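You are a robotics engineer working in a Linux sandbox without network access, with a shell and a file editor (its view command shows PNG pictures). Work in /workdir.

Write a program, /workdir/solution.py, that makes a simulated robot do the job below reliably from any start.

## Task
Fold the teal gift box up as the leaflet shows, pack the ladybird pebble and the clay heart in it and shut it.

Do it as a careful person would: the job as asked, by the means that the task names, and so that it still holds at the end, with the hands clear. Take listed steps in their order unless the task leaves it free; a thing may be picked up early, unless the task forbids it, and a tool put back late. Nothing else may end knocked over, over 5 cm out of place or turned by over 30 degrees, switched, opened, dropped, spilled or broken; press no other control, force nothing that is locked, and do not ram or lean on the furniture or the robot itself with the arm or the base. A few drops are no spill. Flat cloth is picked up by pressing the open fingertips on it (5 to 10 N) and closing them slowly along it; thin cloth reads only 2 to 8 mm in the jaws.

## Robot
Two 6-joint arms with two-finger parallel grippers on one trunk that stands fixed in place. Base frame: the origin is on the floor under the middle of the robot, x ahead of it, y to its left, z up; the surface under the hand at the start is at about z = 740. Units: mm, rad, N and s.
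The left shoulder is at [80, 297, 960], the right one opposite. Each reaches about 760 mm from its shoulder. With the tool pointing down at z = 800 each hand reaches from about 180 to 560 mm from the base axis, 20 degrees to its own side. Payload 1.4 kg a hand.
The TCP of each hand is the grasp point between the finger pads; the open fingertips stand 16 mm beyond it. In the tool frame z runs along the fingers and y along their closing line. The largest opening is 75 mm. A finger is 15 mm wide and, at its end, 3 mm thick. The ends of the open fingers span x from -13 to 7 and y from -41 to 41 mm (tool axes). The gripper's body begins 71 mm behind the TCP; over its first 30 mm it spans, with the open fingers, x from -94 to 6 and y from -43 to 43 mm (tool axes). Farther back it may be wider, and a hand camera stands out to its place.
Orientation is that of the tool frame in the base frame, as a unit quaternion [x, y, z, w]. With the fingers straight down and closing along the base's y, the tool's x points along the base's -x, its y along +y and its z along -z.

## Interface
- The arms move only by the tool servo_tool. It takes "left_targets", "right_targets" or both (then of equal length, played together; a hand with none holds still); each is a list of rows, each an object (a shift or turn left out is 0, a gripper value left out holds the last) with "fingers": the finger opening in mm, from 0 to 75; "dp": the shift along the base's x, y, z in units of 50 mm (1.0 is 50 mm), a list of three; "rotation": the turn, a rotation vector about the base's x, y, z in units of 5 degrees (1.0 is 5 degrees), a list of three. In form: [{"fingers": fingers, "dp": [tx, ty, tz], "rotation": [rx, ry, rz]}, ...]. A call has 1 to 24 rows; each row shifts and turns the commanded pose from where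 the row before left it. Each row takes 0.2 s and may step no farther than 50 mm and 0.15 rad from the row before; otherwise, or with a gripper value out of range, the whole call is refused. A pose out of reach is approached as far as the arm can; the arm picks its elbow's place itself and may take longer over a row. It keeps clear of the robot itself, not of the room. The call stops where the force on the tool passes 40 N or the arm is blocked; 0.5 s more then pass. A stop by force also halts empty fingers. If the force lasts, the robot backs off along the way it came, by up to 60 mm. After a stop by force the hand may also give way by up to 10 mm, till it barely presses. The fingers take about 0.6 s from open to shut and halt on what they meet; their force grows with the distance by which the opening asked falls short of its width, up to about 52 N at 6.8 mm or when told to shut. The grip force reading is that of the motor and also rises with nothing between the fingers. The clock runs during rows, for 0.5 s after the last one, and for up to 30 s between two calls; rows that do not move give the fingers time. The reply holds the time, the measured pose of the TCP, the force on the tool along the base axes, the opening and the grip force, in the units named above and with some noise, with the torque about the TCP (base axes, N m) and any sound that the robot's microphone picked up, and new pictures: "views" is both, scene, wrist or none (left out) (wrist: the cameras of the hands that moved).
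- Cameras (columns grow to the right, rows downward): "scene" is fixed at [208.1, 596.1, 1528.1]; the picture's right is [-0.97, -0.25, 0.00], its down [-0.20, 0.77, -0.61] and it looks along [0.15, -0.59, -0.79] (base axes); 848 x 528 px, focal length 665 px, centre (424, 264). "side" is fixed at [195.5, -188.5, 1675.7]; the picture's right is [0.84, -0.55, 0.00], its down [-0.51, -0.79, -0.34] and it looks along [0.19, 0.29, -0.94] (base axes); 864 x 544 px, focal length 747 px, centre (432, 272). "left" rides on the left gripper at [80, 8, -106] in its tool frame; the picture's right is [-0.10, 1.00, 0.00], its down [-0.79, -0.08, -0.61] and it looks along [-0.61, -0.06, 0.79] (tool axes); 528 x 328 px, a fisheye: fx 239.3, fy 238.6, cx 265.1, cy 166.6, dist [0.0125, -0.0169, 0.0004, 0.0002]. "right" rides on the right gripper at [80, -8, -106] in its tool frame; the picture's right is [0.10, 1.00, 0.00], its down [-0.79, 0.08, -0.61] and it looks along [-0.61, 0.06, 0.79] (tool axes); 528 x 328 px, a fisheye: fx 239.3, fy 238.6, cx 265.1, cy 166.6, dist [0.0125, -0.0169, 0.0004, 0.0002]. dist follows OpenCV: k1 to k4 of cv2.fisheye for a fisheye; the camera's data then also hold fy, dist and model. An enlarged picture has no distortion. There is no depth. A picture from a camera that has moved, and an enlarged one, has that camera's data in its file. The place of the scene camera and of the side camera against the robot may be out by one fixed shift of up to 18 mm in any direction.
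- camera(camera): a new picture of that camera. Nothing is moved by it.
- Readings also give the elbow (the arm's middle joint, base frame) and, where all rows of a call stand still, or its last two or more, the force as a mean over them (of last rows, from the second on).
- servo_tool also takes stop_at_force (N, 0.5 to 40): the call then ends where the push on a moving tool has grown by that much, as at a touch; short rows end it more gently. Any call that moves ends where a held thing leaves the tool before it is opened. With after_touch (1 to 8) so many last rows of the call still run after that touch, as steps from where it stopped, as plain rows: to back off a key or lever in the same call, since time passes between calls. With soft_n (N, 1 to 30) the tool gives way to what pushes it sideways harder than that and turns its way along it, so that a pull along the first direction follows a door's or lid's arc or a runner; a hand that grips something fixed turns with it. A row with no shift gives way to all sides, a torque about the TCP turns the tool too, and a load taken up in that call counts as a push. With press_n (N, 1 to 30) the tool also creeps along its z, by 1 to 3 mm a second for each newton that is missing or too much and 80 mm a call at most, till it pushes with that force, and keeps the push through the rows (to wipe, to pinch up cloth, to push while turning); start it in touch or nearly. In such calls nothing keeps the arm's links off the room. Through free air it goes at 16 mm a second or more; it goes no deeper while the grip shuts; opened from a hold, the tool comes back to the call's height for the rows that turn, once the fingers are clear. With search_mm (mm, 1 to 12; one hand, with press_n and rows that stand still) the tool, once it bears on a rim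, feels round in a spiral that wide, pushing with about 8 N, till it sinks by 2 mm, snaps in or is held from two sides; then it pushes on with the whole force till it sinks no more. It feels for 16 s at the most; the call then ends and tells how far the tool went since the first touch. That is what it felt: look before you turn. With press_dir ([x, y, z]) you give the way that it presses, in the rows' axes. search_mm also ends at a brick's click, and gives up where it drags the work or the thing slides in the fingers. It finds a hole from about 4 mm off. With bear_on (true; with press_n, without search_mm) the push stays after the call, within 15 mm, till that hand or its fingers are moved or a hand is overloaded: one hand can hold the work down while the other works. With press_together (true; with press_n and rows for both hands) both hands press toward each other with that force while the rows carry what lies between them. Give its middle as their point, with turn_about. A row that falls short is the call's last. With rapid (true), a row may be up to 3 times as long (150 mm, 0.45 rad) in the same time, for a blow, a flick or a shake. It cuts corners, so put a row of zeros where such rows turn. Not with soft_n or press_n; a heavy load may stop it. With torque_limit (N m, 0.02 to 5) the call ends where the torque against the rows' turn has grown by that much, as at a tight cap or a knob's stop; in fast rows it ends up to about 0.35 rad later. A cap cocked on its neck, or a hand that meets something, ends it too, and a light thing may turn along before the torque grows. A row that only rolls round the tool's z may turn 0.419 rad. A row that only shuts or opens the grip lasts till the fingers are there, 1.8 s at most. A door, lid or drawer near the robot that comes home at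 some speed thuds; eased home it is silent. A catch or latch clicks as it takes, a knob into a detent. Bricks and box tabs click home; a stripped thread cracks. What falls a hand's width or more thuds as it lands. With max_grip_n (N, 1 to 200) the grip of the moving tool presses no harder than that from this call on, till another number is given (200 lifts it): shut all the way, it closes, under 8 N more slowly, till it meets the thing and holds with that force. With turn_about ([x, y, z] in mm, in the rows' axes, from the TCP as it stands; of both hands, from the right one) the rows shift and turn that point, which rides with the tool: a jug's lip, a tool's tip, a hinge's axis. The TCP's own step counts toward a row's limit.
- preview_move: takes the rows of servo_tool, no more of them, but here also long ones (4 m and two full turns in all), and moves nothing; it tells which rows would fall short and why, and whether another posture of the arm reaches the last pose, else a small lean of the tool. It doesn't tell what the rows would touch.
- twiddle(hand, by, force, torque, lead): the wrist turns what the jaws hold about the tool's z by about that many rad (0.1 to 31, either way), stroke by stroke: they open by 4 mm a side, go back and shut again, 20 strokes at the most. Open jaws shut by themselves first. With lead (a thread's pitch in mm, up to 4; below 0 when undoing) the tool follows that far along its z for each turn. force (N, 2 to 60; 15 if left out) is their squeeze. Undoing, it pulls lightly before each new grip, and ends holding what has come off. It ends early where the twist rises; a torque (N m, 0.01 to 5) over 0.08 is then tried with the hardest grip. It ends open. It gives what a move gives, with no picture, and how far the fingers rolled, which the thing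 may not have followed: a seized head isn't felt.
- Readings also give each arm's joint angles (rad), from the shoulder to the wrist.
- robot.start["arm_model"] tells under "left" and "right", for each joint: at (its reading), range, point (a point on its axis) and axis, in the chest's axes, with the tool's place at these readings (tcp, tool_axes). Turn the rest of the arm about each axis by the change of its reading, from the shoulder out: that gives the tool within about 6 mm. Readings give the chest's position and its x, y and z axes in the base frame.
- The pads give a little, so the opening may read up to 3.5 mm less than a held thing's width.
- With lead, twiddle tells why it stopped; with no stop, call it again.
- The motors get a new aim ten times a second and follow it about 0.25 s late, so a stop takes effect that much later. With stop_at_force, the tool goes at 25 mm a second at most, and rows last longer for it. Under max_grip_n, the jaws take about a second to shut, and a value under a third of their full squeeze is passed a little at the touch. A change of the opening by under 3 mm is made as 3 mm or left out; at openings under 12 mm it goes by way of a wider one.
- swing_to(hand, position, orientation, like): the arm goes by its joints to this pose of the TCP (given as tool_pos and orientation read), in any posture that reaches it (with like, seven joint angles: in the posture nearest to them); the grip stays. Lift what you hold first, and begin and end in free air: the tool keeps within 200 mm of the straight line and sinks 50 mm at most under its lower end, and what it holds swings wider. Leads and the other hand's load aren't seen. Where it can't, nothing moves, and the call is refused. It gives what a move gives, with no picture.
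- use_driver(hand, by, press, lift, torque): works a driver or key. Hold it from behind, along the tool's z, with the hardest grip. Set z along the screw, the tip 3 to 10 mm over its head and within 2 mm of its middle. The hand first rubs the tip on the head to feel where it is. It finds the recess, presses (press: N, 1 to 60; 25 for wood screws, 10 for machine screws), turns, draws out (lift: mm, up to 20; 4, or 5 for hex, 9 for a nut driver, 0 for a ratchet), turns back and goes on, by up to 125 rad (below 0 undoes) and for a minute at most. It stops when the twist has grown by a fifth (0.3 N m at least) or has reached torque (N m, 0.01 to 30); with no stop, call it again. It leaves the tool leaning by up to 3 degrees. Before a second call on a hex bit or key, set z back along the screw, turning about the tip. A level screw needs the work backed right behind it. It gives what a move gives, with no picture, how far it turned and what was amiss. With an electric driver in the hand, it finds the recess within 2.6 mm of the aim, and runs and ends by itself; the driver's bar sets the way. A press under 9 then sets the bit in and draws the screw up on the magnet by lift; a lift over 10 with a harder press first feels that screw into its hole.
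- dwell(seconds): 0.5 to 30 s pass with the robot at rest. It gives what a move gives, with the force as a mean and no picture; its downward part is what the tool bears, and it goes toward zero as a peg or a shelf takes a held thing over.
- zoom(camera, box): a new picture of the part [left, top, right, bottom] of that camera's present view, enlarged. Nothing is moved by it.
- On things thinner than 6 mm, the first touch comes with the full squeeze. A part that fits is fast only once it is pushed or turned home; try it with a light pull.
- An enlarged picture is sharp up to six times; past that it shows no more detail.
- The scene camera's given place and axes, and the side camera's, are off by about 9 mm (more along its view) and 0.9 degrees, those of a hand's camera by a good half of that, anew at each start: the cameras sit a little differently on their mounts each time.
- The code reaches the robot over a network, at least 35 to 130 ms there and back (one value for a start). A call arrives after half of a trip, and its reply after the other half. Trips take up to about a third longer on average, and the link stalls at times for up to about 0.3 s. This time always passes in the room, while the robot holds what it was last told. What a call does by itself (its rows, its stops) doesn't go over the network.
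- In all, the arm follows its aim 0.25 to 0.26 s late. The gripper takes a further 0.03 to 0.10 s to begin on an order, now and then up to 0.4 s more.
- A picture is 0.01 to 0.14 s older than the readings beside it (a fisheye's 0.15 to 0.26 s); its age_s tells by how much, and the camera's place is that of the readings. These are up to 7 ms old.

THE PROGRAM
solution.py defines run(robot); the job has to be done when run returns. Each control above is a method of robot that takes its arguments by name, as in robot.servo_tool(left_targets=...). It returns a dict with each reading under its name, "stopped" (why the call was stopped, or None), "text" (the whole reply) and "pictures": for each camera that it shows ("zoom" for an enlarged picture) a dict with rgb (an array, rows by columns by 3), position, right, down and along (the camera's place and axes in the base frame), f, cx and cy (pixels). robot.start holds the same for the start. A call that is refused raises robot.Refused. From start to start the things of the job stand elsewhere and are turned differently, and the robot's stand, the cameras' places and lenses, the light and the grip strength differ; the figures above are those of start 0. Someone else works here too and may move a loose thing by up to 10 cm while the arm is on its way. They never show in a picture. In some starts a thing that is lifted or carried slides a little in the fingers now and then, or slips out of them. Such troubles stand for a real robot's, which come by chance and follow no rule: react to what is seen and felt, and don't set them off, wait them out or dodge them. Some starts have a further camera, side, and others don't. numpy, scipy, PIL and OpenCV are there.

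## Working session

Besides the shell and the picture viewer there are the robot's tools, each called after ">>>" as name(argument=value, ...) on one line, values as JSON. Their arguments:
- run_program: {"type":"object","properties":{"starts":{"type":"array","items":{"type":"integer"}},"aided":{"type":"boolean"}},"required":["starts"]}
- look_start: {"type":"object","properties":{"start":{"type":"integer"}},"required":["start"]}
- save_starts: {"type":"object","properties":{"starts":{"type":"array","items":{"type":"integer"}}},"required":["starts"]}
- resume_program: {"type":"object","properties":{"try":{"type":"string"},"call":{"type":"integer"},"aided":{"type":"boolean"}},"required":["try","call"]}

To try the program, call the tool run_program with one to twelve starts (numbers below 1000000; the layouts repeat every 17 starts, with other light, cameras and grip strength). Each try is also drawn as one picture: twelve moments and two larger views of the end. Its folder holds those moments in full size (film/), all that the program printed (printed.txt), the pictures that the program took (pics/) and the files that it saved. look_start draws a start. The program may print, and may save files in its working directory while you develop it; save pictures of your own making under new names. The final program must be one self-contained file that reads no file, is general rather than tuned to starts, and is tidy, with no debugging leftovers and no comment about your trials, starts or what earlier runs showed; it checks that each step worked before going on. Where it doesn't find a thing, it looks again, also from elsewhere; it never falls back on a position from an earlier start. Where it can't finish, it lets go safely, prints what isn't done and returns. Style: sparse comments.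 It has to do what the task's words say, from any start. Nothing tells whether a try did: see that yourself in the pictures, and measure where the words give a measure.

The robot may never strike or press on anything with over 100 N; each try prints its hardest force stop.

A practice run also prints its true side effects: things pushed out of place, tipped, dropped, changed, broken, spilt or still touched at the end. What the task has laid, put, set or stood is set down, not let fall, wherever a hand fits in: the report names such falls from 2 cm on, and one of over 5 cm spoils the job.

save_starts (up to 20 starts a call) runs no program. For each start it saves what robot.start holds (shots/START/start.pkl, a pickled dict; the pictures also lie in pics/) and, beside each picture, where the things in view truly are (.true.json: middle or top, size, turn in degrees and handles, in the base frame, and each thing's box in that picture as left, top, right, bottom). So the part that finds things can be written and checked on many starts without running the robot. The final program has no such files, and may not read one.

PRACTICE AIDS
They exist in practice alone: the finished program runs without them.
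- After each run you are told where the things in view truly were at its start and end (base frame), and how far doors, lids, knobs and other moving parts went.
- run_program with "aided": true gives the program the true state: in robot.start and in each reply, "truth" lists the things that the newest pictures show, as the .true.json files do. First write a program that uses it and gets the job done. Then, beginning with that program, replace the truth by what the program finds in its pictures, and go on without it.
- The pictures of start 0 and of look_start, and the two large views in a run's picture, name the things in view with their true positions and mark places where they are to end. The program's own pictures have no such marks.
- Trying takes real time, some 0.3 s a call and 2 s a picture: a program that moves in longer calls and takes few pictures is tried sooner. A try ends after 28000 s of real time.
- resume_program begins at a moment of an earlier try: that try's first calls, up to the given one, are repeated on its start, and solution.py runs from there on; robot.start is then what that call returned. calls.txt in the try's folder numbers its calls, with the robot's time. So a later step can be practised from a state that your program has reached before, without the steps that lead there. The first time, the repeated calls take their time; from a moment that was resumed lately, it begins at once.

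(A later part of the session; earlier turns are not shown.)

```bash
cd /workdir && cat src/c_view.py src/c_world.py
```

```text
THETA = np.linspace(0, 1.4, 1400)


class View:
    """A picture, the pose of its camera, and the balls of the robot that may hide things in it."""

    def __init__(self, picture, pose, balls):
        self.pose, self.hits = pose, {}
        self.centre, self.focal = np.array([picture["cx"], picture["cy"]]), np.array([picture["f"], picture.get("fy", picture["f"])])
        self.radii = THETA * (1 + THETA[:, None] ** (2, 4, 6, 8) @ picture["dist"]) if picture.get("model") == "fisheye" else np.tan(THETA)
        self.rgb = cv2.GaussianBlur(picture["rgb"].astype(np.float32), (0, 0), 0.7)
        self.size = np.array(self.rgb.shape[1::-1])
        self.tint = self.rgb @ np.float32([-1, 0.5, 0.5])
        self.purity = self.tint / (self.rgb @ np.float32([1, 0.5, 0.5]) + 10)
        self.teal = np.clip((self.purity - 0.17) / 0.16, 0, 1)
        self.clear = self.sight(balls)

    def project(self, P):
        d = apply(inv(self.pose), P)
        r = np.hypot(d[..., 0], d[..., 1]) + 1e-9
        return d[..., :2] * (np.interp(np.arctan2(r, d[..., 2]), THETA, self.radii) / r)[..., None] * self.focal + self.centre

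    def rays(self, pixels):
        d = (pixels - self.centre) / self.focal
        theta = np.interp(norm(d, axis=-1, keepdims=True), self.radii, THETA)
        return np.concatenate([unit(d) * np.sin(theta), np.cos(theta)], -1) @ self.pose[:3, :3].T

    def ground(self, pixels, height):
        rays, origin = self.rays(pixels), self.pose[:3, 3]
        return origin[:2] + rays[..., :2] * (TABLE + height - origin[2]) / np.minimum(rays[..., 2:], -0.01)

    def sight(self, balls):
        """How far each pixel sees before it meets the robot."""
        pixels = np.stack(np.meshgrid(*(np.arange(1.5, n, 4) for n in self.size)), -1)
        rays = self.rays(pixels)
        depth = 2000.0 * (rays @ self.pose[:3, 2] > 0.52)
        for *centre, radius in balls:
            to = centre - self.pose[:3, 3]
            depth = np.where(rays @ to > np.sqrt(abs(to @ to - (radius + 3) ** 2)), np.minimum(depth, norm(to) - radius), depth)
        return cv2.resize(depth.astype(np.float32), self.size, interpolation=cv2.INTER_NEAREST)

    def shows(self, P):
        return sample(self.clear, self.project(P), 0) > norm(P - self.pose[:3, 3], axis=-1)

    def meet(self, rays, name, T):
        """Which rays meet this panel, how far off, and whether on a teal face rather than a cut edge."""
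        panel, origin = PANELS[name], self.pose[:, 3]
        to = apply(T, panel.middle) - origin[:3]
        near = np.flatnonzero(rays @ to > np.sqrt(max(to @ to - panel.radius ** 2, 0)))
        planes = panel.planes @ inv(T)
        speed = planes[:, :3] @ rays[near].T + 1e-12
        t = -(planes @ origin)[:, None] / speed
        enter = np.where(speed < 0, t, -1)
        depth = enter.max(0)
        hit = (depth > 0) & (depth < np.where(speed > 0, t, np.inf).min(0))
        return near[hit], depth[hit], panel.teal[enter[:, hit].argmax(0)]

    @cached_property
    def grid(self):
        pixels = np.random.default_rng(0).uniform(0, self.size - 1, (16000, 2))
        pixels = pixels[sample(self.clear, pixels, 0) > 500]
        return self.rays(pixels), sample(self.teal, pixels)

    def misfit(self, frames):
        """Falls with each teal pixel that the model covers and rises with each other one."""
        rays, teal = self.grid
        for name, T in frames.items():
            if name not in self.hits or (self.hits[name][0] != T).any():
                self.hits[name] = T, self.meet(rays, name, T)
        return np.sum(1 - 2 * teal[nearest(len(rays), [hit for _, hit in self.hits.values()])[1]])

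    def edges(self, frames):
        """Points where the model shows a border of teal: places, panel numbers, pixels and outward normals."""
        P = np.concatenate([apply(T, PANELS[name].rim[:, :3]) for name, T in frames.items()])
        along = np.concatenate([np.cross(PANELS[name].rim[:, 3:], (0, 0, np.sign(T[:3, 2] @ (self.pose - T)[:3, 3]))) @ T[:3, :3].T for name, T in frames.items()])
        owners = np.repeat(np.arange(len(PANELS)), [len(panel.rim) for panel in PANELS.values()])
        pixels = self.project(P)
        normals = unit(self.project(P + along) - pixels)[:, ::-1] * (1, -1)
        keep = self.shows(P)
        for inside in (True, False):
            rays = self.rays(pixels[keep] + (-1.5 if inside else 1.5) * normals[keep])
            depth, teal = nearest(len(rays), [self.meet(rays, *item) for item in frames.items()])
            behind = depth - norm(P[keep] - self.pose[:3, 3], axis=1)
            keep[keep] = (teal == inside) & (behind > -6) & ((behind < 6) | (not inside))
        return P[keep], owners[keep], pixels[keep], normals[keep]

    def border(self, pixels, normals, reach):
        """How far along each normal the teal really ends; NaN where it doesn't."""
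        s = np.arange(-reach - 3, reach + 3.1, 0.5)
        lines = pixels[:, None] + s[:, None] * normals[:, None]
        tint, purity = sample(self.tint, lines), sample(self.purity, lines)
        drop = tint[:, 3:-7] - tint[:, 7:-3]
        before, peak, after = drop[:, :-2], drop[:, 1:-1], drop[:, 2:]
        inner, outer = purity[:, :-12], np.minimum(purity[:, 9:-3], purity[:, 12:])
        score = (peak >= before) * (peak > after) * (inner > 0.22) * np.clip(peak / (tint[:, :-12].clip(0) + 8) - 0.12, 0, 0.2) * np.clip(inner - outer - 0.1, 0, 0.2)
        pick = np.arange(len(pixels)), (score / (1 + (s[6:-6] / reach) ** 2)).argmax(1)
        offsets = s[6:-6][pick[1]] + 0.25 * (before - after)[pick] / np.minimum((before + after - 2 * peak)[pick], -1e-6)
        within = (np.abs(lines[:, 6:-6][pick] - self.size / 2) < self.size / 2 - 5).all(1)
        return np.where((score[pick] > 0) & within, offsets, np.nan)


def sample(image, pixels, order=1):
    return ndi.map_coordinates(image, [pixels[..., 1], pixels[..., 0]], order=order)


def nearest(count, hits):
    depth, teal = np.full(count, np.inf), np.zeros(count, bool)
    for index, far, face in hits:
        closer = far < depth[index]
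        depth[index[closer]], teal[index[closer]] = far[closer], face[closer]
    return depth, teal


def search(views, angles, place, spread, count=1):
    """The places within spread of place where the model covers most teal and least else."""
    P, scores = dots(angles)[::3], 0
    yaws = steps(-spread[2], spread[2], min(7, spread[2] / 3))
    shifts = np.array(list(product(*(steps(-s, s, min(20, s / 5)) for s in spread[:2]), [0])))
    for view in views:
        cover = cv2.GaussianBlur((2 * view.teal - 1) * (view.clear > 500), (0, 0), 2)
        scores += np.array([sample(cover, view.project(apply(on_table(*place + (0, 0, yaw)), P) + shifts[:, None]), 0).mean(1) for yaw in yaws])
    return [place + shifts[k] + (0, 0, yaws[i]) for i, k in zip(*np.unravel_index(np.argsort(-scores, None)[:count], scores.shape))]


def descend(views, place, angles, moved, doubt):
    """Changes the place and the moved hinges one at a time till the model's teal best covers that in the views."""
    def cost(change):
        frames = folded({**angles, **{name: angles[name] + by for name, by in zip(moved, change[3:])}}, place + change[:3])
        return sum(view.misfit(frames) for view in views) + 0.4 * np.abs(change).sum()

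    change = np.zeros(3 + len(moved))
    for shifts, swings in (((-8, -4, 0, 4, 8), range(-24, 25, 4)), ((-4, -2, 0, 2, 4), range(-8, 9, 2)), ((-1, 0, 1), (-2, 0, 2))):
        for k, way in enumerate(np.eye(len(change))):
            change = min((change + way * by / (1 + (k == 2)) for by in (shifts if k < 3 else swings)), key=cost)
    return cost(change) + doubt, place + change[:3], {**angles, **{name: angles[name] + by for name, by in zip(moved, change[3:])}}


CARRIED = np.array([[hinge in panel.hinges for hinge in HINGES] for panel in PANELS.values()])


class Fit:
    """Pulls the model's edges onto the borders of teal by changing its place, its hinges and the cameras' poses."""

    def __init__(self, views, place, angles, spread, play, reaches):
        spread = np.r_[spread, np.repeat(play, 3)] + 1e-6
        x, poses = np.zeros(len(spread)), [view.pose for view in views]
        self.place, self.angles = place, angles
        for reach in reaches:
            frames = folded(self.angles, self.place)
            J, offsets, self.owners = map(np.concatenate, zip(*(self.rows(view, k, len(views), frames, reach) for k, view in enumerate(views))))
            self.matched, found = np.abs(offsets) < 1.5, np.isfinite(offsets)
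            J, wanted = J[found], offsets[found] + J[found] @ x
            for scale in (1, 0.5, 0.3, 0.25):
                weights = 0.3 / (1 + ((J @ x - wanted) / (scale * reach)) ** 2) ** 2 / max(1, reach / 3) ** 2
                self.information = (J.T * weights) @ J + np.diag(spread ** -2)
                x = np.linalg.solve(self.information, (J.T * weights) @ wanted)
            self.place, self.angles = place + x[:3], {name: angles[name] + change for name, change in zip(HINGES, x[3:])}
            for view, pose, change in zip(views, poses, x[3 + len(HINGES):].reshape(-1, 6)):
                view.pose, view.hits = pose @ twist(change), {}
        self.share = self.matched.sum() / (len(self.matched) + 1)

    @staticmethod
    def rows(view, k, count, frames, reach):
        P, owners, pixels, normals = view.edges(frames)
        gain = np.stack([np.sum((view.project(P + 0.1 * e) - pixels) * normals, 1) * 10 for e in np.eye(3)], 1)
        turning = lambda T, point, axis: np.radians(np.cross(P - apply(T, point), gain) @ (T[:3, :3] @ axis))
        hinges = np.stack([turning(frames[name], PANELS[name].hinge, PANELS[name].axis) for name in HINGES], 1) * CARRIED[owners]
        cameras, R = np.zeros((len(P), 6 * count)), view.pose[:3, :3]
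        cameras[:, 6 * k:6 * k + 6] = -np.c_[gain @ R, np.cross(P - view.pose[:3, 3], gain) @ R]
        return np.c_[gain[:, :2], turning(frames["base"], (0, 0, 0), (0, 0, 1)), hinges, cameras], view.border(pixels, normals, reach), owners


def arc(x, y, rx, ry, first, last):
    return [(x + rx * cos(a), y + ry * sin(a)) for a in steps(first, last, 20)]


class Item:
    """A thing to be packed: its colour, its outline at several heights, and its grips (x, y, turn of the jaws)."""

    def __init__(self, name, hues, saturation, outline, layers, grips):
        self.name, self.hues, self.saturation, self.grips = name, hues, saturation, grips
        self.layers = np.array([[(scale * x, scale * y, z) for x, y in outline] for z, scale in layers])
        self.convex, self.place = cv2.isContourConvex(np.float32(outline)), None

    def colour(self, rgb):
        hue, saturation, value = cv2.split(cv2.cvtColor(rgb / 255, cv2.COLOR_RGB2HSV))
        return ((hue - self.hues[0]) % 360 < self.hues[1] - self.hues[0]) & (saturation > self.saturation) & (value > 0.14)

    def sightings(self, view):
        """For each patch of this colour: how well the shape fits it, and at which place."""
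        def stamp(outlines):
            image = np.zeros((200, 200), np.uint8)
            for outline in outlines:
                cv2.fillPoly(image, [np.int32((view.ground(outline, 11) - centre + 100) * 8)], 1, shift=3)
            moments = cv2.moments(image)
            return image, np.array([moments["m10"], moments["m01"]]) / max(moments["m00"], 1)

        mask = self.colour(cv2.resize(view.rgb, None, fx=2, fy=2))
        for contour in cv2.findContours(np.uint8(mask), cv2.RETR_EXTERNAL, cv2.CHAIN_APPROX_NONE)[0]:
            outline = (cv2.convexHull(contour) if self.convex else contour)[:, 0] / 2 - 0.25
            patch = view.ground(outline, 11)
            if view.rays(outline)[:, 2].max() > -0.2 or not 500 < cv2.contourArea(np.float32(patch)) < 5000:
                continue
            centre, fits = patch.mean(0), []
            seen, middle = stamp([outline])
            for yaw in range(0, 360, 6):
                model, offset = stamp(view.project(apply(on_table(*centre, yaw), self.layers)))
                model = np.roll(model, np.round(middle - offset).astype(int), (1, 0))
                fits.append((np.count_nonzero(model & seen) / np.count_nonzero(model | seen), *centre + middle - offset, yaw))
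            yield max(fits)


def make_items():
    pebble = Item("ladybird pebble", (347, 372), 0.42, arc(0, 0, 23.5, 18.5, 0, 340), [(11 + 11 * sin(a), cos(a)) for a in range(-60, 61, 20)],
                  [(0, 0, turn) for turn in (0, 20, -20, 90)])
    heart = Item("clay heart", (300, 347), 0.19, [(0, -20), *arc(11, 7, 13, 13, -49, 148), *arc(-11, 7, 13, 13, 32, 229)],
                 [(z, 1) for z in steps(0, 17, 4)], [(-5, 3, 41), (5, 3, -41)])
    return {-1: pebble, 1: heart}


class Table:
    """A map of the bare table round the blank."""

    GRID = np.stack(np.meshgrid(np.arange(80, 900, 5), np.arange(-600, 600, 5), [TABLE], indexing="ij"), -1)[:, :, 0]

    def __init__(self, views, place):
        apart = np.min([panel.beyond(apply(inv(on_table(*place)), self.GRID)) for panel in PANELS.values()], 0)
        shades = [np.full(self.GRID.shape, np.nan)]
        for view in views:
            rgb = cv2.remap(view.rgb, np.float32(view.project(self.GRID)), None, cv2.INTER_LINEAR) + 5
            seen = view.shows(self.GRID) & (unit(view.pose[:3, 3] - self.GRID)[..., 2] > 0.35)
            beside = seen & (apart > 8) & (apart < 60)
            if beside.sum() > 60:
                shades.append(np.where(seen[..., None], rgb / np.percentile(rgb[beside], 65, axis=0), np.nan))
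        shades, count = np.log(shades), np.isfinite(shades).sum(0)
        red, green, blue = np.moveaxis(np.take_along_axis(np.sort(shades, 0), count[None] // 2, 0)[0], 2, 0)
        tinted = ((2 * green - red - blue > 0.17) | (red - blue > 0.14 + 0.15 * np.abs(green))) & (apart > 10)
        x, y, middle = self.GRID[:, 0, 0], self.GRID[0, :, 1], apply(on_table(*place), PIVOT)
        rows = ((green > 0.25) | tinted)[:, np.abs(y - middle[1]) < 280].mean(1) > 0.4
        self.near_edge = x[rows & (x < middle[0] - 60)].max(initial=150)
        tints = (np.maximum(red - blue, 0.7 * (2 * green - red - blue)) > 0.08) & (apart > 10)
        columns = tints[np.abs(x - self.near_edge - 220) < 160].mean(0) > 0.6
        across = np.minimum(y - y[columns & (y < middle[1])].max(initial=-560), y[columns & (y > middle[1])].min(initial=560) - y)

        drawn = ((shades @ (-1, 0.5, 0.5) > 0.4).sum(0) > 0.2 * count[..., 0]) & (apart > 25)
        stand = self.leaflet(np.nan_to_num(red).clip(0, 0.25), ndi.uniform_filter(1.0 * drawn, 9), middle[0] + 100)
        behind, along, _ = np.moveaxis(apply(inv(stand), self.GRID), 2, 0)
        self.margins = np.minimum(np.maximum(-behind, np.minimum(np.abs(along) - 220, 40 - behind)), across)
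        self.balls = np.array([(*apply(stand, (s * sin(30) + 26, t, s * cos(30) - 15)), 38) for s, t in product(steps(20, 270, 42), steps(-195, 195, 40))])
        self.shade = np.exp(np.dstack([red, green, blue]))

    def lookup(self, image, P, outside=0):
        return ndi.map_coordinates(image, np.moveaxis((np.atleast_2d(P)[..., :2] - self.GRID[0, 0, :2]) / 5, -1, 0), order=1, cval=outside)

    def leaflet(self, white, drawn, nearest):
        """The pose of the leaflet's foot: a straight white border with teal drawings behind it."""
        feet = np.array([on_table(*place) for place in product(steps(nearest, 880, 6), range(-250, 251, 10), range(-30, 31, 3))])

        def mean(image, behind, along=steps(-210, 210, 20)):
            return self.lookup(image, feet[:, None, :, 3] + behind * feet[:, None, :, 0] + np.c_[along] * feet[:, None, :, 1]).mean(1)

        border = mean(white, 8) - mean(white, -8) - 0.1 * mean(white, 4, [-250, -235, 235, 250])
        scores = border * np.minimum(mean(drawn, 60) + 0.1, 0.4)
        return feet[scores.argmax()] if scores.max() > 0.01 else on_table(900, 0, 0)

    def margin(self, P):
        """How far these points lie from whatever bounds the bare table at its back and sides."""
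        return self.lookup(self.margins, P, -100)
```

```bash
cd /workdir && cat src/d_hands.py src/d_sight.py
```

```text
class Hands:
    """Moves the fingertips through poses given in the frame of the box."""

    def __init__(self, robot):
        self.robot = robot
        self.arms = {side: Arm(name, robot.start) for side, name in NAME.items()}
        self.place = np.zeros(3)
        self.angles = dict.fromkeys(HINGES, 0.0)
        self.latching, self.latched = None, set()
        self.holder, self.bearing, self.adrift = 1, None, set()

    @property
    def box(self):
        return on_table(*self.place)

    def call(self, name, **arguments):
        reply = getattr(self.robot, name)(**arguments)
        for arm in self.arms.values():
            arm.read(reply)
        if "click" in reply["text"]:
            self.latched.add(self.latching)
        return reply

    def aim(self, side):
        return inv(self.box) @ self.arms[side].aim

    def pose(self, side):
        return inv(self.box) @ self.arms[side].pose

    def play(self, targets, carrying=False, **options):
        """targets: per side, equally many pairs of command and opening."""
        done = 0
        if self.bearing in targets:
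            self.bearing = None
        while done < (count := max(map(len, targets.values()))):
            rows = {NAME[side] + "_targets": list(self.arms[side].rows(pairs[done:done + 24])) for side, pairs in targets.items()}
            reply = self.call("servo_tool", **rows, **options)
            slip = re.search(r"row (\d+).*left the tool", reply["text"])
            short = re.search(r"out of reach.*?row (\d+)(?:.*short by ([\d.]+))?", reply["text"])
            done += int(slip[1]) if slip else 24
            if reply["stopped"] or short:
                self.adrift = set(NAME)
            if reply["stopped"] and (carrying or not slip):
                for arm in self.arms.values():
                    arm.settle()
                self.bearing = None
                raise Trouble(f"a move was cut short ({reply['stopped']})")
            if short and not slip:
                for side in targets:
                    self.arms[side].fall_short(int(short[1]), float(short[2] or 50))
                raise Trouble("a move was out of reach")
            for side, arm in self.arms.items():
                if slip and side != self.bearing:
                    pairs = targets.get(side, [(arm.command, None)] * count)
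                    targets[side], arm.command = pairs[:done] + pairs[done - 1:done] * 2 + pairs[done - 1:], arm.reading

    def move(self, paths, step=25, **options):
        """paths: per side, poses or (pose, load) or (pose, load, opening); the hands keep in step."""
        targets = {side: [] for side in paths}
        for k in range(max(map(len, paths.values()))):
            legs, count = [], 1
            for side, path in paths.items():
                point, arm = path[min(k, len(path) - 1)], self.arms[side]
                T, load, *opening = point if isinstance(point, tuple) else (point, (0, 0, 0))
                A, B = arm.aim, self.box @ T
                F, G = arm.load, (np.r_[load, 0, 0, 0][:6].reshape(2, 3) @ self.box[:3, :3].T).ravel()
                turn = norm(rotvec(B[:3, :3] @ A[:3, :3].T))
                count = max(count, norm((B - A)[:3, 3]) / step, turn / 0.12 + norm((G - F)[:3]) / 5)
                legs.append((side, A, B, F, G, opening[0] if opening else None))
            for side, A, B, F, G, opening in legs:
                targets[side] += [(self.arms[side].target(blend(A, B, s), F + s * (G - F)), opening) for s in steps(0, 1, 1 / count)[1:]]
        self.play(targets, **options)

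    def go(self, side, *path, **options):
        self.move({side: path}, **options)

    def follow(self, side, path):
        """Plays a path piece by piece, leading the command by as much as the hand trails; tells how far off it ends."""
        lead = np.zeros(3)
        for k in range(0, len(path), 3):
            piece = path[k:k + 3]
            self.go(side, *[(shifted(T, *lead), *rest) for T, *rest in piece], step=12)
            miss = (piece[-1][0] - self.pose(side))[:3, 3]
            self.note("follow", piece[-1][0][:3, 3], "miss", miss, "lead", lead)
            lead = np.clip(lead + 0.6 * miss, -20, 20)
        return norm(miss)

    def room(self, side, postures, opening=0, carrying=False, alone=False):
        """How far the arm stays from everything, for each posture and each of its balls."""
        balls = np.array([self.arms[side].balls(q, opening, carrying) for q in postures])
        P, other = balls[..., :3], self.arms[-side]
        things = self.obstacles if alone else np.r_[self.obstacles, other.balls(other.aim_q, other.opening) + (0, 0, 0, 8)]
        frames = folded(self.angles)
        gaps = [panel.distance(apply(inv(self.box @ frames[name]), P)) for name, panel in PANELS.items()]
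        gaps += [P[..., 2] - TABLE, np.maximum(P[..., 0] - 170, P[..., 2] - 900)]
        gaps += [(norm(P[:, :, None] - things[:, :3], axis=-1) - things[:, 3]).min(-1)]
        return np.min(gaps, 0) - balls[..., 3]

    def route(self, side, goal, opening, carrying):
        """The shortest clear chain of postures to goal, by way of up to two others."""
        arm = self.arms[side]
        ends = [arm.aim_q, arm.posture(goal)]
        if ends[1] is None:
            raise Trouble(f"the {arm.name} arm can't reach {np.round(goal[:3, 3])}")
        first, last = self.room(side, ends, opening, carrying)
        span = lambda a, b: norm((a - b) * (400, 400, 350, 250, 200, 110), axis=-1)

        @cache
        def lack(i, k):
            qs = nodes[i] + np.outer(steps(0, 1, 18 / (1 + span(nodes[i], nodes[k]))), nodes[k] - nodes[i])
            need = np.minimum(first - 8 + 0.08 * span(qs, ends[0])[:, None], last - 8 + 0.08 * span(qs, ends[1])[:, None])
            return max(0, (np.minimum(need, 18) - self.room(side, qs, opening, carrying)).max())

        nodes, near = list(ends), ([], [])
        if not lack(0, 1):
            return ends
        for T, group in zip((arm.aim, goal), near):
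            for back, out, up in product((0, 70), (0, 70, 170), (0, 50, 120, 200)):
                q = arm.posture(shifted(T, -back, -side * out, up))
                if q is not None:
                    group.append(len(nodes))
                    nodes.append(q)
        chains = sorted(((0, i, k, 1) for i, k in product(*near)), key=lambda c: sum(span(nodes[i], nodes[k]) for i, k in zip(c, c[1:])))
        for slack in (0, 6, 12, 20):
            for chain in chains:
                if all(lack(chain[i], chain[i + 1]) <= slack for i in (0, 2, 1)):
                    return [nodes[i] for i in chain]
        raise Trouble(f"the {arm.name} arm has no clear way")

    def swing(self, side, goal, opening=None, carrying=False):
        """A free move, evenly in all joints. The fingers close only at its end, so that they catch nothing."""
        arm, targets = self.arms[side], []
        chain = self.route(side, self.box @ goal, max(arm.opening, opening or 0), carrying)
        for start, end in zip(chain, chain[1:]):
            A, B = arm.true(start)[0], arm.true(end)[0]
            count = 1 + 1.1 * max(norm((B - A)[:3, 3]) / 34, norm(rotvec(B[:3, :3] @ A[:3, :3].T)) / 0.12, np.abs(end - start).max() / 0.12)
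            targets += [arm.target(arm.true(start + s * (end - start))[0], np.zeros(6)) for s in [*steps(0, 1, 1 / count)[1:], 1]]
        late = len(targets) - 3 if (opening or 0) < arm.opening else 0
        self.play({side: [(T, opening if k >= late else None) for k, T in enumerate(targets)]}, carrying)

    def press(self, side, T, force):
        """Builds up a downward push by degrees, and only as long as something bears it."""
        for part in steps(0, force, 2.5):
            self.go(side, (T, (0, 0, -part)))
            self.show("press", side)
            if self.pose(side)[2, 3] < T[2, 3] - 10:
                raise Trouble(f"the {NAME[side]} hand lost its hold")

    def bear(self, side, force):
        """Has the robot itself keep up this hand's push, whatever stops the other hand."""
        self.call("servo_tool", **{NAME[side] + "_targets": [{}] * 3}, press_n=force, press_dir=[0, 0, -1], bear_on=True)
        self.bearing = side
        self.adrift.add(side)

    def resync(self, side):
        """Stops and bearing shift the robot's commanded pose; this sets it back to the known one."""
        arm = self.arms[side]
        turn = Rotation.from_matrix(arm.command[:3, :3]).as_quat()
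        with suppress(self.robot.Refused):
            self.call("swing_to", hand=arm.name, position=arm.command[:3, 3].tolist(), orientation=turn.tolist(), like=np.insert(arm.q, 2, 0).tolist())
            self.adrift.remove(side)

    def grip(self, side, opening, force=200):
        self.play({side: [(None, opening)] * 4}, max_grip_n=force)

    def wait(self, seconds):
        self.call("dwell", seconds=seconds)


STATION = np.array([400.0, 0.0, -90.0])
FRONTWARD, OUTWARD, UP = np.array([(0.0, -1, 0), (1, 0, 0), (0, 0, 1)])
LOOKOUTS = [
    ((150, -30, 200), UP, OUTWARD), ((70, 70, 90), UP, OUTWARD), ((50, -70, 80), (0, 0.2, 1), OUTWARD),
    ((60, 0, 110), (0.5, -0.1, 1), OUTWARD), ((50, 0, 90), (0.2, -0.6, 1), OUTWARD), ((150, -40, 80), (0, -0.1, 1), FRONTWARD),
    ((80, 0, 90), (1, 0, 1), FRONTWARD), ((70, 0, 90), (1, -0.1, 1), (-1, -0.2, 0)), ((60, 20, 90), (0.6, -0.7, 1), (-0.8, -1, 0)),
    ((60, 0, 100), (0, -0.6, 1), FRONTWARD), ((100, -40, 90), (-0.4, -0.15, 1), FRONTWARD), ((230, 40, 170), (0.1, -0.1, 1), (-1, -0.6, 0)),
    ((290, -100, 220), UP, FRONTWARD),
]
FAR = (130, 130, 42)
ARM_SPREAD = np.repeat([0.01, 0.03, 5, 0.012, 5, 0.007], 3)


class Eyes(Hands):
    """Calibrates the arms on the flat blank and keeps track of things with the hands' cameras."""

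    def __init__(self, robot):
        super().__init__(robot)
        self.place, self.items, self.table = STATION, make_items(), None
        self.lenses = {side: View(robot.start["pictures"][name], np.eye(4), []) for side, name in NAME.items()}

    @property
    def obstacles(self):
        balls = [(*item.place[:2], TABLE, 27) for item in self.items.values() if item.place is not None]
        return np.array([(0, 0, 0, 1), *balls, *(self.table.balls if self.table else ())])

    def view(self, side, subject=None):
        """A hand's picture, enlarged on the points of subject if they take up only a part of it."""
        arm, lens, picture = self.arms[side], self.lenses[side], None
        if subject is not None:
            pixels = np.clip(lens.project(apply(inv(arm.camera(arm.links)), subject)), 0, lens.size)
            half = max(np.ptp(pixels, axis=0).max() / 2 + 14, 70)
            if half < 150:
                middle = np.clip((pixels.min(0) + pixels.max(0)) / 2, half, lens.size - half)
                picture = self.robot.zoom(camera=arm.name, box=[int(p) for p in (*middle - half, *middle + half)])["pictures"]["zoom"]
        picture = picture or self.robot.camera(camera=arm.name)["pictures"][arm.name]
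        pose = arm.camera(arm.links) @ inv(arm.reading @ arm.mount) @ camera_pose(picture)
        balls = np.concatenate([a.balls(a.q, a.opening) for a in self.arms.values()])
        return View(picture, pose, balls[norm(balls[:, :3] - pose[:3, 3], axis=1) > 70])

    def visit(self, side, lookout, opening=None):
        self.swing(side, inv(self.box) @ on_table(*STATION) @ tool(*lookout, side), opening)

    def look_around(self):
        shots = []
        for side in NAME:
            self.visit(side, LOOKOUTS[-1], 75)
        for side, lookout in product(NAME, LOOKOUTS):
            self.visit(side, lookout)
            self.wait(0.5)
            shots.append((self.arms[side], self.arms[side].links, self.view(side)))
        return shots

    def calibrate(self, shots):
        """Finds the blank and the arms' errors together; tells which share of the pictures agree with the result."""
        self.place = search([shots[k + len(LOOKOUTS) * i][2] for k in (0, 3) for i in (0, 1)], self.angles, STATION, (220, 260, 180))[0]
        rigid = np.zeros(3 + len(HINGES))
        for rough in (True, False):
            sights = []
            for arm, q, view in shots:
                place = search([view], self.angles, self.place, (45, 45, 8))[0] if rough else self.place
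                fit = Fit([view], place, self.angles, rigid, (15, 0.07), (16, 12, 8, 5, 3) if rough else (8, 4, 2))
                if fit.share > 0.6 and fit.matched.sum() > 60:
                    spread = inv(fit.information[-6:, -6:]) + np.diag(np.repeat([0.4, 0.002], 3) ** 2)
                    sights.append((arm, q, inv(view.pose) @ on_table(*place), inv(np.linalg.cholesky(spread))))

            def misses(x):
                self.arms[-1].errors, self.arms[1].errors = x[3:].reshape(2, -1) * ARM_SPREAD
                gaps = [(weights, seen @ inv(on_table(*x[:3])) @ arm.camera(q)) for arm, q, seen, weights in sights]
                r = np.concatenate([weights @ np.r_[D[:3, 3], rotvec(D[:3, :3])] for weights, D in gaps] + [[]])
                return np.r_[r / (1 + r ** 2 / 6) ** 0.3, x[3:]]

            best = least_squares(misses, np.r_[self.place, self.arms[-1].errors / ARM_SPREAD, self.arms[1].errors / ARM_SPREAD], ftol=1e-4, max_nfev=25)
            agreeing = np.sum(norm(misses(best.x)[:6 * len(sights)].reshape(-1, 6), axis=1) < 6)
            self.place = np.r_[best.x[:2], wrap(best.x[2] + 90) - 90]
            for arm, q, view in shots:
                view.pose = arm.camera(q)
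            self.note("cal", len(sights), agreeing, best.fun[:6 * len(sights)].std().round(2), best.nfev, self.place)
        return agreeing / len(shots)

    def survey(self):
        shots = self.look_around()
        if self.calibrate(shots) > 0.8:
            views = [view for *_, view in shots]
            self.table = Table(views, self.place)
            for item in self.items.values():
                self.spot(item, views)

    def track(self, views, places, guesses):
        moved = [name for name in HINGES if any(name in guess for guess in guesses)]
        found = [descend(views, place, {**self.angles, **guess}, moved, 15 * rank) for place in places for rank, guess in enumerate(guesses)]
        _, place, angles = min(found, key=lambda state: state[0])
        spread = [5, 5, 2] + [6 if name in moved else 0.3 + 1.5 * (angles[name] > 3) for name in HINGES]
        return Fit(views, place, angles, spread, [(1.5, 0.007) if arm.load.any() else (0.7, 0.003) for arm in self.arms.values()], (8, 5, 3))

    def look(self, *guesses, spread=None):
        """Measures the box anew. guesses: hinge angles that may hold by now, likeliest first; spread: how far it may have slid."""
        guesses = guesses or [{}]
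        shown = ["base", "front", "back"] + [name for name, panel in PANELS.items() if any(hinge in guesses[0] for hinge in panel.hinges)]
        subject = np.concatenate([apply(folded({**self.angles, **guess}, self.place)[name], PANELS[name].corners) for guess, name in product(guesses, shown)])
        for spread, elsewhere in ((spread, False), (FAR, False), (FAR, True)):
            for side, arm in self.arms.items():
                if elsewhere and not arm.load.any():
                    self.visit(side, ((190, -30, 200), UP, OUTWARD))
            self.wait(0.5)
            views = [self.view(side, None if spread else subject) for side in NAME]
            fit = self.track(views, search(views, {**self.angles, **guesses[0]}, self.place, spread, 3) if spread else [self.place], guesses)
            if fit.share > 0.5:
                self.place, self.angles = fit.place, fit.angles
                return
        raise Trouble("the box isn't to be made out")

    def spot(self, item, views):
        sightings = [(fit - 0.1 * (self.table.margin(place)[0] < -15), *place) for view in views for fit, *place in item.sightings(view)]
        fit, *place = max(sightings, default=[0])
        if fit > 0.8:
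            item.place = np.array(place)
        return fit > 0.8

    def roomy(self, side, poses, opening):
        """Whether the arm can take all these poses with its hand and links clear of things."""
        postures = [self.arms[side].posture(T) for T in poses]
        return all(q is not None for q in postures) and self.room(side, postures, opening)[:, 2 * len(FINGER):].min() > 8

    def peer(self, item):
        """Looks down on where the item was last seen."""
        for _ in range(3):
            x, y, _ = item.place
            near = -1 if y > 0 else 1
            for lean, side, turn in product((0, 15, 30, 40), (near, -near), (180, 135, 90, 45)):
                toward = unit((self.arms[side].point[0] - (x, y, 0)) * (1, 1, 0))
                T = tool((x, y, TABLE), cos(lean) * UP + sin(lean) * toward, (cos(turn), -side * sin(turn), 0)) @ frame([-20, 0, -130])
                if self.roomy(side, [T], 0) and self.arms[side].posture(T)[2] > 0.78:
                    break
            else:
                return False
            self.swing(side, inv(self.box) @ T)
            self.wait(0.5)
            if not self.spot(item, [self.view(side)]):
                return False
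            if norm(item.place[:2] - (x, y)) < 50:
                return self.spot(item, [self.view(side, apply(on_table(*item.place), item.layers[0]))])

    def find(self, item):
        if item.place is not None and self.peer(item):
            return
        views = []
        for side in NAME:
            self.visit(side, LOOKOUTS[-1], 75)
        for side, lookout in product(NAME, LOOKOUTS[:2] + LOOKOUTS[-2:]):
            with suppress(Trouble):
                self.visit(side, (np.maximum(lookout[0], (170, -100, 130)), *lookout[1:]))
                self.wait(0.5)
                views.append(self.view(side))
        if not (self.spot(item, views) and self.peer(item)):
            raise Trouble(f"the {item.name} isn't to be seen")
```

```bash
cd /workdir && cat src/e_job.py
```

```text
WALLS = ("front", "back")
SIDE_SPOTS = [(side * 128, 0) for side in NAME]
LOW_SPOTS = SIDE_SPOTS + [(side * x, y) for side in NAME for x, y in ((180, -10), (180, 34), (100, -78), (40, -85))]
SPOTS = LOW_SPOTS + [(side * x, y) for side in NAME for x, y in ((100, 78), (98, 163), (30, 232))]
EAR_WAYS = {
    "back": (((1, -0.25, 1), FRONTWARD), ((0.7, -0.75, 1), (-0.8, -1, 0))),
    "front": (((0.7, -0.3, 1), OUTWARD), ((0.7, 0.05, 1), OUTWARD)),
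}


class Folder(Eyes):
    """The single moves that slide and fold the card."""

    def stroke(self, change, spots):
        """Finds two spots and ways to hold the hands for sliding the blank by change."""
        places = [on_table(*self.place + s * change) for s in steps(0, 1, 1 / max(2, norm(change[:2]) / 14 + abs(change[2]) / 6))]
        tracks = [np.array([apply(B, [*spot, CARD + 1]) for B in places]) for spot in spots]
        tracks = [t for t in tracks if t[:, 0].min() > max(self.table.near_edge + 15, 250)]
        start = self.place

        @cache
        def way(side, i):
            for wrist, camera in (((-0.1, -0.45 * side, 1), (-0.3, -side, 0)), ((-0.35, -0.3 * side, 1), (-1, -0.7 * side, 0)), ((0.1, -0.7 * side, 1), (0.2, -side, 0))):
                path, fits = [tool(p, wrist, camera) for p in tracks[i]], True
                for s in (0, 1, 0.5):
                    q = self.arms[side].posture(shifted(path[int(s * (len(path) - 1))], 0, 0, 25)) if fits else None
                    self.place = start + s * change
                    fits = q is not None and self.room(side, [q], alone=True).min() > 12
                self.place = start
                if fits:
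                    return [inv(self.box) @ T for T in path]

        strain = lambda side, i: np.max(norm(tracks[i][:, :2] - (420, -170 * side), axis=1)) ** 2
        pairs = [(l, r) for l, r in product(range(len(tracks)), repeat=2) if (tracks[l] - tracks[r])[:, 1].min() > 130 and norm(tracks[l][0] - tracks[r][0]) > 190]
        for l, r in sorted(pairs, key=lambda p: strain(-1, p[0]) + strain(1, p[1])):
            if way(-1, l) and way(1, r):
                return {-1: way(-1, l), 1: way(1, r)}

    def slide(self, goal, spots):
        """Presses both hands' tips on the flat card and slides it toward goal."""
        turn = wrap(goal[2] - self.place[2])
        for parts in range(int(abs(turn) / 70) + 1, 9):
            change = turned(goal, self.place[2] + turn / parts) - self.place
            paths = self.stroke(change, spots)
            if paths:
                break
        else:
            raise Trouble("the blank lies out of reach")
        press = np.array([0, 0, -7.0])
        for side, p in paths.items():
            self.swing(side, shifted(p[0], 0, 0, 30), 0)
        self.move({side: [shifted(p[0], 0, 0, 8), p[0], (p[0], press)] for side, p in paths.items()}, step=15)
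        for side, p in paths.items():
            ways = [unit((B - A)[:3, 3]) for A, B in zip(p, p[1:])]
            p = [(shifted(T, *4 * way), press + 3.2 * way) for T, way in zip(p[1:], ways)]
            paths[side] = p + [p[-1], p[-1][0], shifted(p[-1][0], 0, 0, 12), shifted(p[-1][0], 0, 0, 30)]
        self.move(paths)
        self.place = self.place + change

    def rest(self, *sides):
        for side in sides or NAME:
            self.visit(side, ((240, -20, 150), (0.45, -0.1, 1), FRONTWARD), 0)
            if side in self.adrift:
                self.resync(side)

    def hold(self, side, spot, opening, wrist, force=26):
        """Pins the card down with parted fingertips, so that it can't turn either."""
        T, self.holder = tool((*spot, CARD + 2), wrist, OUTWARD, side), side
        if not self.arms[side].load.any():
            self.swing(side, shifted(backed(T, 15), 0, 0, 20), opening)
            self.go(side, shifted(T, 0, 0, 8), T, (T, -force * UP), step=15)

    def let_go(self, side):
        T = self.aim(side)
        self.go(side, T, shifted(backed(T, 15), 0, 0, 20))

    def back_out(self, side):
        """Opens the fingers and draws them out of whatever they are in, leaning away from the other arm."""
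        T = self.aim(side)
        T = turn_about(T[:3, 3], self.box[0, :3], 8 * side) @ T
        self.go(side, *[(T, (0, 0, 0), 75 if self.arms[side].opening > 5 else 20)] * 4, max_grip_n=200)
        T = backed(T, 45)
        self.go(side, T, shifted(T, 0, 0, max(20, 120 - T[2, 3])))

    def prise(self, side, name, edge, by, lean=0, gap=4.0, skew=0):
        """One finger presses the card down behind the crease, the other grips the flap's cut edge, and the hand rolls."""
        panel = PANELS[name]
        camera = side * OUTWARD if panel.out[1] else FRONTWARD
        edge = np.array([*edge, CARD])
        upright = tool(edge + 5.5 * sin(lean) * UP, cos(lean) * UP + sin(lean) * camera, camera)

        def rolled(a, span, at_heel, at_edge, push=0, gap=0):
            heel = edge - (span - gap - 3) * panel.out
            T = turn_about(heel, panel.axis, a - 2.4) @ turn_about(edge, UP, skew) @ shifted(upright, *(gap - span / 2) * panel.out)
            return T, np.r_[-(at_heel + at_edge) * UP - push * panel.out, np.cross(heel - T[:3, 3], (at_edge - at_heel) * UP)]

        T, load = rolled(0, 75, 20, 6, gap=gap)
        self.swing(side, shifted(T, 0, 0, 25), 75)
        self.go(side, shifted(T, 0, 0, 6), T, (T, load), step=10)
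        span = 74 - gap
        self.go(side, *[(*rolled(0, span, 23, 4, 3), 0)] * 5, max_grip_n=14)
        with suppress(Trouble):
            for a in steps(6, by, 6):
                self.go(side, *[(*rolled(b, span - b / 10, 28, -3, 4), 0) for b in (a - 4, a - 2, a)], max_grip_n=16)
                self.show("prise", side)
                if self.arms[side].opening < 50:
                    break
            self.wait(1.5)
        self.snap("prise", side)
        T, load = self.aim(side), rolled(a, span, 25, -3, 3)[1]
        self.go(side, (T, load / 2, 75), (T, load / 4), T, shifted(backed(T, 15), 0, 0, 20), max_grip_n=200)

    def wall_path(self, name, point, wrist, end, forces, bite, openings=(0, 0)):
        """A finger hooks the card's edge at point and then follows its outer face round the wall's hinge."""
        out = PANELS[name].out
        way = lambda a: cos(a) * out + sin(a) * UP
        origin, radius = PANELS[name].hinge + point[0] * OUTWARD, abs(point[1]) - 49
        T, start, path = tool((0, 0, 0), wrist, OUTWARD), self.angles[name], []
        slant = np.degrees(np.arctan2(wrist[2], wrist @ out))
        for a in steps(start, end, min(6, 800 / radius)):
            finger, opening = max(a, slant), round(np.interp(a, (60, 110), openings) / 5) * 5
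            tip = origin + radius * way(a) - bite * way(finger) + np.interp(a - slant, (0, 90), (0 if opening else 4, 1.5)) * way(finger - 90)
            tip[2] = max(tip[2], 4)
            tip += T[:3, 1] * np.sign(T[:3, 1] @ way(slant + 90)) * opening / 2
            path.append((shifted(T, *tip), np.interp(a, (start, start + 20, 100), (0, *forces)) * way(finger + 85), opening))
        return shifted(path[0][0], *8 * out), path

    def swing_wall(self, *how):
        before, path = self.wall_path(*how)
        self.swing(1, backed(before, 35), path[0][2])
        self.go(1, before, *path)
        self.wait(8)
        self.snap("wall")
        back = [T for T, *_ in path[:-13:-1]]
        self.go(1, *back, backed(back[-1], 40))

    def ear_path(self, side, wall):
        """A fingertip takes the ear round low down, where the push has little leverage on the wall."""
        name, sign = (wall + " ear", side), PANELS[wall].out[1]
        first, last = (tool((0, 0, 0), *way, side) for way in EAR_WAYS[wall])
        path = []
        for a in steps(self.angles[name] - 15, 162, 10):
            lean = min(self.angles[wall], 78) + np.interp(a, (-15, 15, 90, 150), (0, 10, 2, -6))
            T = blend(first, last, np.interp(a, (15, 125), (0, 1)))
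            ear = folded({wall: lean, name: a})[name]
            push = ear[:3, 2]
            tip = apply(ear, (side * 114, sign * 63, 0)) - push * (np.abs(push @ T[:3, :2]) @ (5.5, 2.7))
            path.append((shifted(T, *tip), push * np.interp(a - self.angles[name], (0, 20, 70), (0, 3, 1.8))))
        return path

    def fold_ear(self, side, wall):
        path = self.ear_path(side, wall)
        self.swing(side, shifted(backed(path[0][0], 30), *16 * PANELS[wall].out), 0)
        self.go(side, shifted(path[0][0], *10 * PANELS[wall].out), *path, step=12)
        self.wait(4)
        self.snap("ear", side)
        back = [T for T, _ in path[:-11:-1]]
        self.go(side, *back, backed(back[-1], 30))

    def first_roll(self, side):
        """One finger stands the side flap up and takes its edge round over the ears."""
        names = list(flap(side, 0, 0, 0))
        start = np.array([self.angles[name] for name in names])
        bite = np.interp(start[1:].sum(), (25, 70), (12, 45))
        for outer in [start[0], *steps(start[0] + 8, 84, 8)]:
            angles = np.r_[outer, start[1:] + 9 * (outer > start[0])]
            edge, slant = apply(folded(dict(zip(names, angles)))[names[2]], (side * 210.7, 6, 0)), max(angles.sum(), 55)
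            x, z = side * edge[0] - bite * cos(slant) + 3 * sin(slant), max(edge[2] - bite * sin(slant) - 3 * cos(slant), 5)
            yield x, 6 + outer / 5, z, 55, 34 + outer / 12, np.interp(outer, (40, 84), (0, 56)), *1.6 * (outer > start[0]) * np.array([-sin(slant), cos(slant)])
        yield from [(46, 26, 88, 62, 42, 64, -1.5, -1), (38, 32, 68, 64, 44, 64, 0, -2), (38, 32, 60, 66, 45, 54, 0, -2)]

    def second_roll(self, side):
        """A side flap that has sprung back is stood up by its outer face."""
        for outer in steps(self.angles["outer", side] - 6, 90, 7):
            slant, opening = np.interp(outer, (44, 90), (35, 60)), np.interp(outer, (44, 90), (62, 50))
            yield 86 + 44 * cos(outer) - opening * sin(slant), 26, 44 * sin(outer) + opening * cos(slant), slant, 42, opening, -1.5, 0

    def roll_path(self, side):
        """The leading finger turns the inner wall down into the tray, while the other backs the outer wall."""
        outer, top, inner = (self.angles[name] for name in flap(side, 0, 0, 0))
        keys = self.second_roll(side) if outer > 30 and top + inner > 60 else self.first_roll(side)
        path = []
        for x, y, z, slant, lean, opening, *push in [*keys, (41, 32, 46, 70, 45, 50, 0, -2), (50, 32, 28, 80, 46, 38, 0, -1), (60, 32, 18, 90, 46, 28, 0, 0)]:
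            middle = x + opening / 2 * sin(slant), y, z - opening / 2 * cos(slant)
            T = tool(middle, (cos(slant), -sin(lean) / cos(lean), sin(slant)), FRONTWARD, side)
            path.append((T, (side * push[0], 0, push[1]), opening))
        return path

    def brace(self, side, walls, bias=0):
        """The fingers' slanted backs bear on the ears' edges and draw them in, which stands the long walls up."""
        def spots(s, x):
            frames = folded({**self.angles, **{wall: self.angles[wall] * (1 - s) + 91 * s for wall in walls}})
            return np.array([apply(frames[wall + " ear", side], (side * x, (166.5 - 0.6 * x) * PANELS[wall].out[1], 1.5)) for wall in walls])

        x, path = min(range(109, 120), key=lambda x: abs(np.ptp(spots(0, x)[:, 1]) - 78)), []
        shy = 0.3 * ("front" not in walls)  # keeps clear of the lid's wing
        hand = tool((0, 0, 0), (sin(48), 0.1 - shy, cos(48)), (0, -shy, 1), side) @ frame([15.7, 0, 13])
        for s in [*steps(0, 1, 0.15), 1, 1]:
            path.append((shifted(hand, *spots(s, x).mean(0) + (0, bias, 0)), -(5 + 4 * s) * len(walls) * UP, np.clip(np.ptp(spots(s, x)[:, 1]) - 3, 0, 75)))
        self.holder = side
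        self.swing(side, shifted(path[0][0], 0, 0, 25), path[0][2])
        self.go(side, shifted(path[0][0], 0, 0, 6), path[0][0], *path, step=10)

    def steady(self, side, force, y=-14, lean=43):
        """Takes hold of a finished side wall."""
        T, self.holder = tool((79.6, y, 43), (0, -sin(lean), cos(lean)), FRONTWARD, side), side
        self.swing(side, shifted(T, 0, -12, 42), 30)
        self.go(side, T, T, step=15)
        self.grip(side, 0, 25)
        self.go(side, (T, (0, 0, -force)))

    def drag(self, side, place):
        """Moves the tray by a finished side wall."""
        self.steady(side, 0, 15, 35)
        T = inv(self.box) @ on_table(*place) @ self.aim(side)
        self.go(side, T, T, step=12)
        self.place = np.array(place, float)
        self.release(side)

    def release(self, side):
        T = self.aim(side)
        self.go(side, T, T)
        self.grip(side, 30)
        self.go(side, shifted(T, 0, -5, 15), shifted(T, 0, -15, 48), step=15)

    def roll(self, side):
        path = self.roll_path(side)
        before = shifted(path[0][0], 14 * side, 0, 0)
        self.swing(side, backed(before, 30), path[0][2])
        self.go(side, before, *path, step=10)
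        self.show("roll", side); self.snap("roll", side, -side)
        if self.arms[side].opening > 42:
            raise Trouble("the side wall jammed")

    def latch(self, side):
        """The palm presses the rolled wall's ridge while the jaws rock its foot across the slot, till the tab clicks."""
        def astride(tilt, force=0, opening=None):
            T = tool((76 + 85 * tilt, 32, 13 if force else 18), (-tilt, -sin(46), cos(46)), FRONTWARD, side)
            return T, np.r_[-force * UP, np.cross(85 * T[:3, 2], force * UP)], opening

        def check():
            if self.pose(side)[2, 3] > 38:
                raise Trouble("the jaws don't straddle the side wall")

        hold = self.pose(-side), -0.8 * self.arms[-side].load[2]
        if self.aim(side)[2, 3] > 60:
            self.swing(side, shifted(astride(0.05)[0], 0, 0, 62), 26)
            self.go(side, astride(0.05), step=12)
            self.show("astride", side)
            check()
        self.go(side, *[astride(0.05, 0, 20)] * 3, *[astride(0.08, 0, 12)] * 4)
        tilts = (self.arms[side].opening - 7) / 65 + steps(0.015, -0.06, 0.0035)
        for force in (23, 26, 26, 28, 28, 30, 30, 32, 32, 33):
            if side in self.latched:
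                break
            try:
                self.go(side, *[astride(tilts[0], f) for f in steps(5, force, 3)], *[astride(tilt, force) for tilt in tilts])
            except Trouble:
                self.go(side, astride(0.03, 5))
                self.press(-side, *hold)
            self.show("latch", side); self.snap("latch", -side)
            check()
            tilts = tilts[::-1]
        self.go(side, *[astride(0.03, f) for f in (*steps(12, 25, 3), *[25] * 6)])
        self.go(side, astride(0.02), *[astride(0.02, 0, 38)] * 3, shifted(astride(0.02)[0], 0, -8, 80))

    def bend_tuck(self, side, end):
        """Pinches the tuck flap and tips it forward; then the upper finger alone takes it on round."""
        def hand(tuck, lid, force=0):
            follow = np.interp(tuck, (0, 84, 150), (0, 84, 60))
            opening = 3 + 34 * sin(tuck - follow)
            T = folded({**self.angles, "lid": lid, "tuck": tuck})["tuck"] @ turn_about(np.array([0, 237, 0]), OUTWARD, follow - tuck)
            pinch = np.interp(tuck, (65, 84), (1, 0))
            push = np.r_[(1 - pinch) * np.array([0, -cos(max(tuck + lid, 108)), -sin(max(tuck + lid, 108))]) + pinch * np.array([0, 0.45, 0]), 33 * pinch, 0, 0]
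            return T @ tool((32, 237, opening / 2), (sin(40), cos(40), 0), OUTWARD, side), force * push, opening if tuck > 84 else None

        T = hand(self.angles["tuck"], self.angles["lid"])[0]
        self.swing(side, backed(T, 48), 36)
        self.go(side, T, T, step=20)
        self.grip(side, 0, 30)
        self.go(side, *[hand(a, -3, np.interp(a, (84, end), (6, 4))) for a in steps(self.angles["tuck"], end, 6)])
        self.wait(4)
        self.show("tuck", side); self.snap("tuck", side, -side)
        path = [hand(a, -3)[0] for a in steps(end, 110, 8)]
        self.go(side, *path, shifted(path[-1], 0, 0, 15), shifted(backed(path[-1], 55), 0, 0, 10), step=12)

    def fold_wing(self, side, end):
        """One finger takes the wing round, then the jaws squeeze it against the lid."""
        lid = folded(self.angles)["lid"]

        def hand(a, opening):
            return lid @ tool((74 + 33 * cos(a), 146, 34 * sin(a) - 3 * cos(a) - opening / 2), (sin(72), cos(72), 0), OUTWARD, side)

        push = lambda a: np.interp(a, (0, 25, 110, 140), (0, 2.8, 2.8, 0)) * np.array([-side * sin(a), -cos(a), 0])
        path = [(hand(a, opening), push(a), opening) for a in steps(self.angles["wing", side], end, 10) for opening in [np.interp(a, (100, 170), (55, 8))]]
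        self.swing(side, shifted(backed(path[0][0], 25), 0, 20, 0), 55)
        self.go(side, shifted(path[0][0], 0, 10, 0), *path, step=12)
        self.wait(4)
        self.show("wing", side); self.snap("wing", side, -side)
        back = [(T, (0, 0, 0), opening) for T, _, opening in path[:-10:-1]]
        self.go(side, *back, backed(back[-1][0], 45))

    def lean_on(self, side):
        """Sets the parted fingertips on a side wall's outer corner, clear of the lid's way."""
        T, self.holder = tool((80.5, -10, 59.5), (sin(48), -0.1, cos(48)), FRONTWARD, side), side
        self.swing(side, backed(T, 35), 12)
        self.go(side, shifted(T, 3 * side, 0, 8), shifted(T, 2 * side, 0, 0), (T, (0, 0, -6)), (T, (-3 * side, 0, -18)), step=10)

    def shut(self, side, seconds):
        """One fingertip curls the tuck flap in while the other brings the lid down."""
        def hand(heel, lean, opening):
            return tool(heel - opening / 2 * np.array([0, cos(lean), sin(lean)]), (0.5, -sin(lean), cos(lean)), OUTWARD, side)

        start, tuck, path, press = min(self.angles["lid"], 65), self.angles["tuck"], [], []
        for lid, curl in [*product([start], steps(tuck, 118, 8)), *product(steps(start, 69, 4)[1:], [118])]:
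            frames, lean = folded({**self.angles, "lid": lid, "tuck": curl}), np.interp(lid, (25, 69), (10, 30)) + (118 - curl) / 8
            front = apply(frames["tuck"], (0, 240, -0.5))
            opening = apply(inv(frames["lid"]), front)[2] / cos(lid - lean) + max(0, 112 - curl) / 3
            heel = front + opening * np.array([0, cos(lean), sin(lean)])
            push = frames["lid"][:3, :3] @ (0, -np.interp(curl - tuck, (0, 45), (1, 2.8)), np.interp(lid - start, (0, 8, 50), (0, 1.8, 2.8)))
            path.append((hand(heel, lean, opening), push, opening))
        for lid in steps(69, 93, 1):
            lean, wide = np.interp(lid, (69, 73), (30, -2)), np.interp(lid, (69, 71, 74), (opening, opening + 5, 75))
            press.append((hand(apply(turn_about(np.array([0, 49, 62.5]), OUTWARD, lid - 69), heel), lean, wide), (0, 0, -4), wide))
        if start > 62:  # the tuck flap is in already
            path, press = press[5:6], press[6:]
        self.swing(side, shifted(path[0][0], 0, 0, 30), path[0][2])
        self.go(side, shifted(path[0][0], 0, 0, 6), step=12)
        if self.follow(side, path) < 14:
            self.show("shut", side); self.snap("shut", side, -side)
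            self.go(side, *press, (press[-1][0], (0, 0, -12)))
            self.wait(seconds)
            self.show("shut", side); self.snap("shut", side, -side)
        T = self.aim(side)
        self.go(side, T, (shifted(T, 0, 0, 50), (0, 0, 0), 75), shifted(press[-1][0], 10 * side, 25, 115))
```

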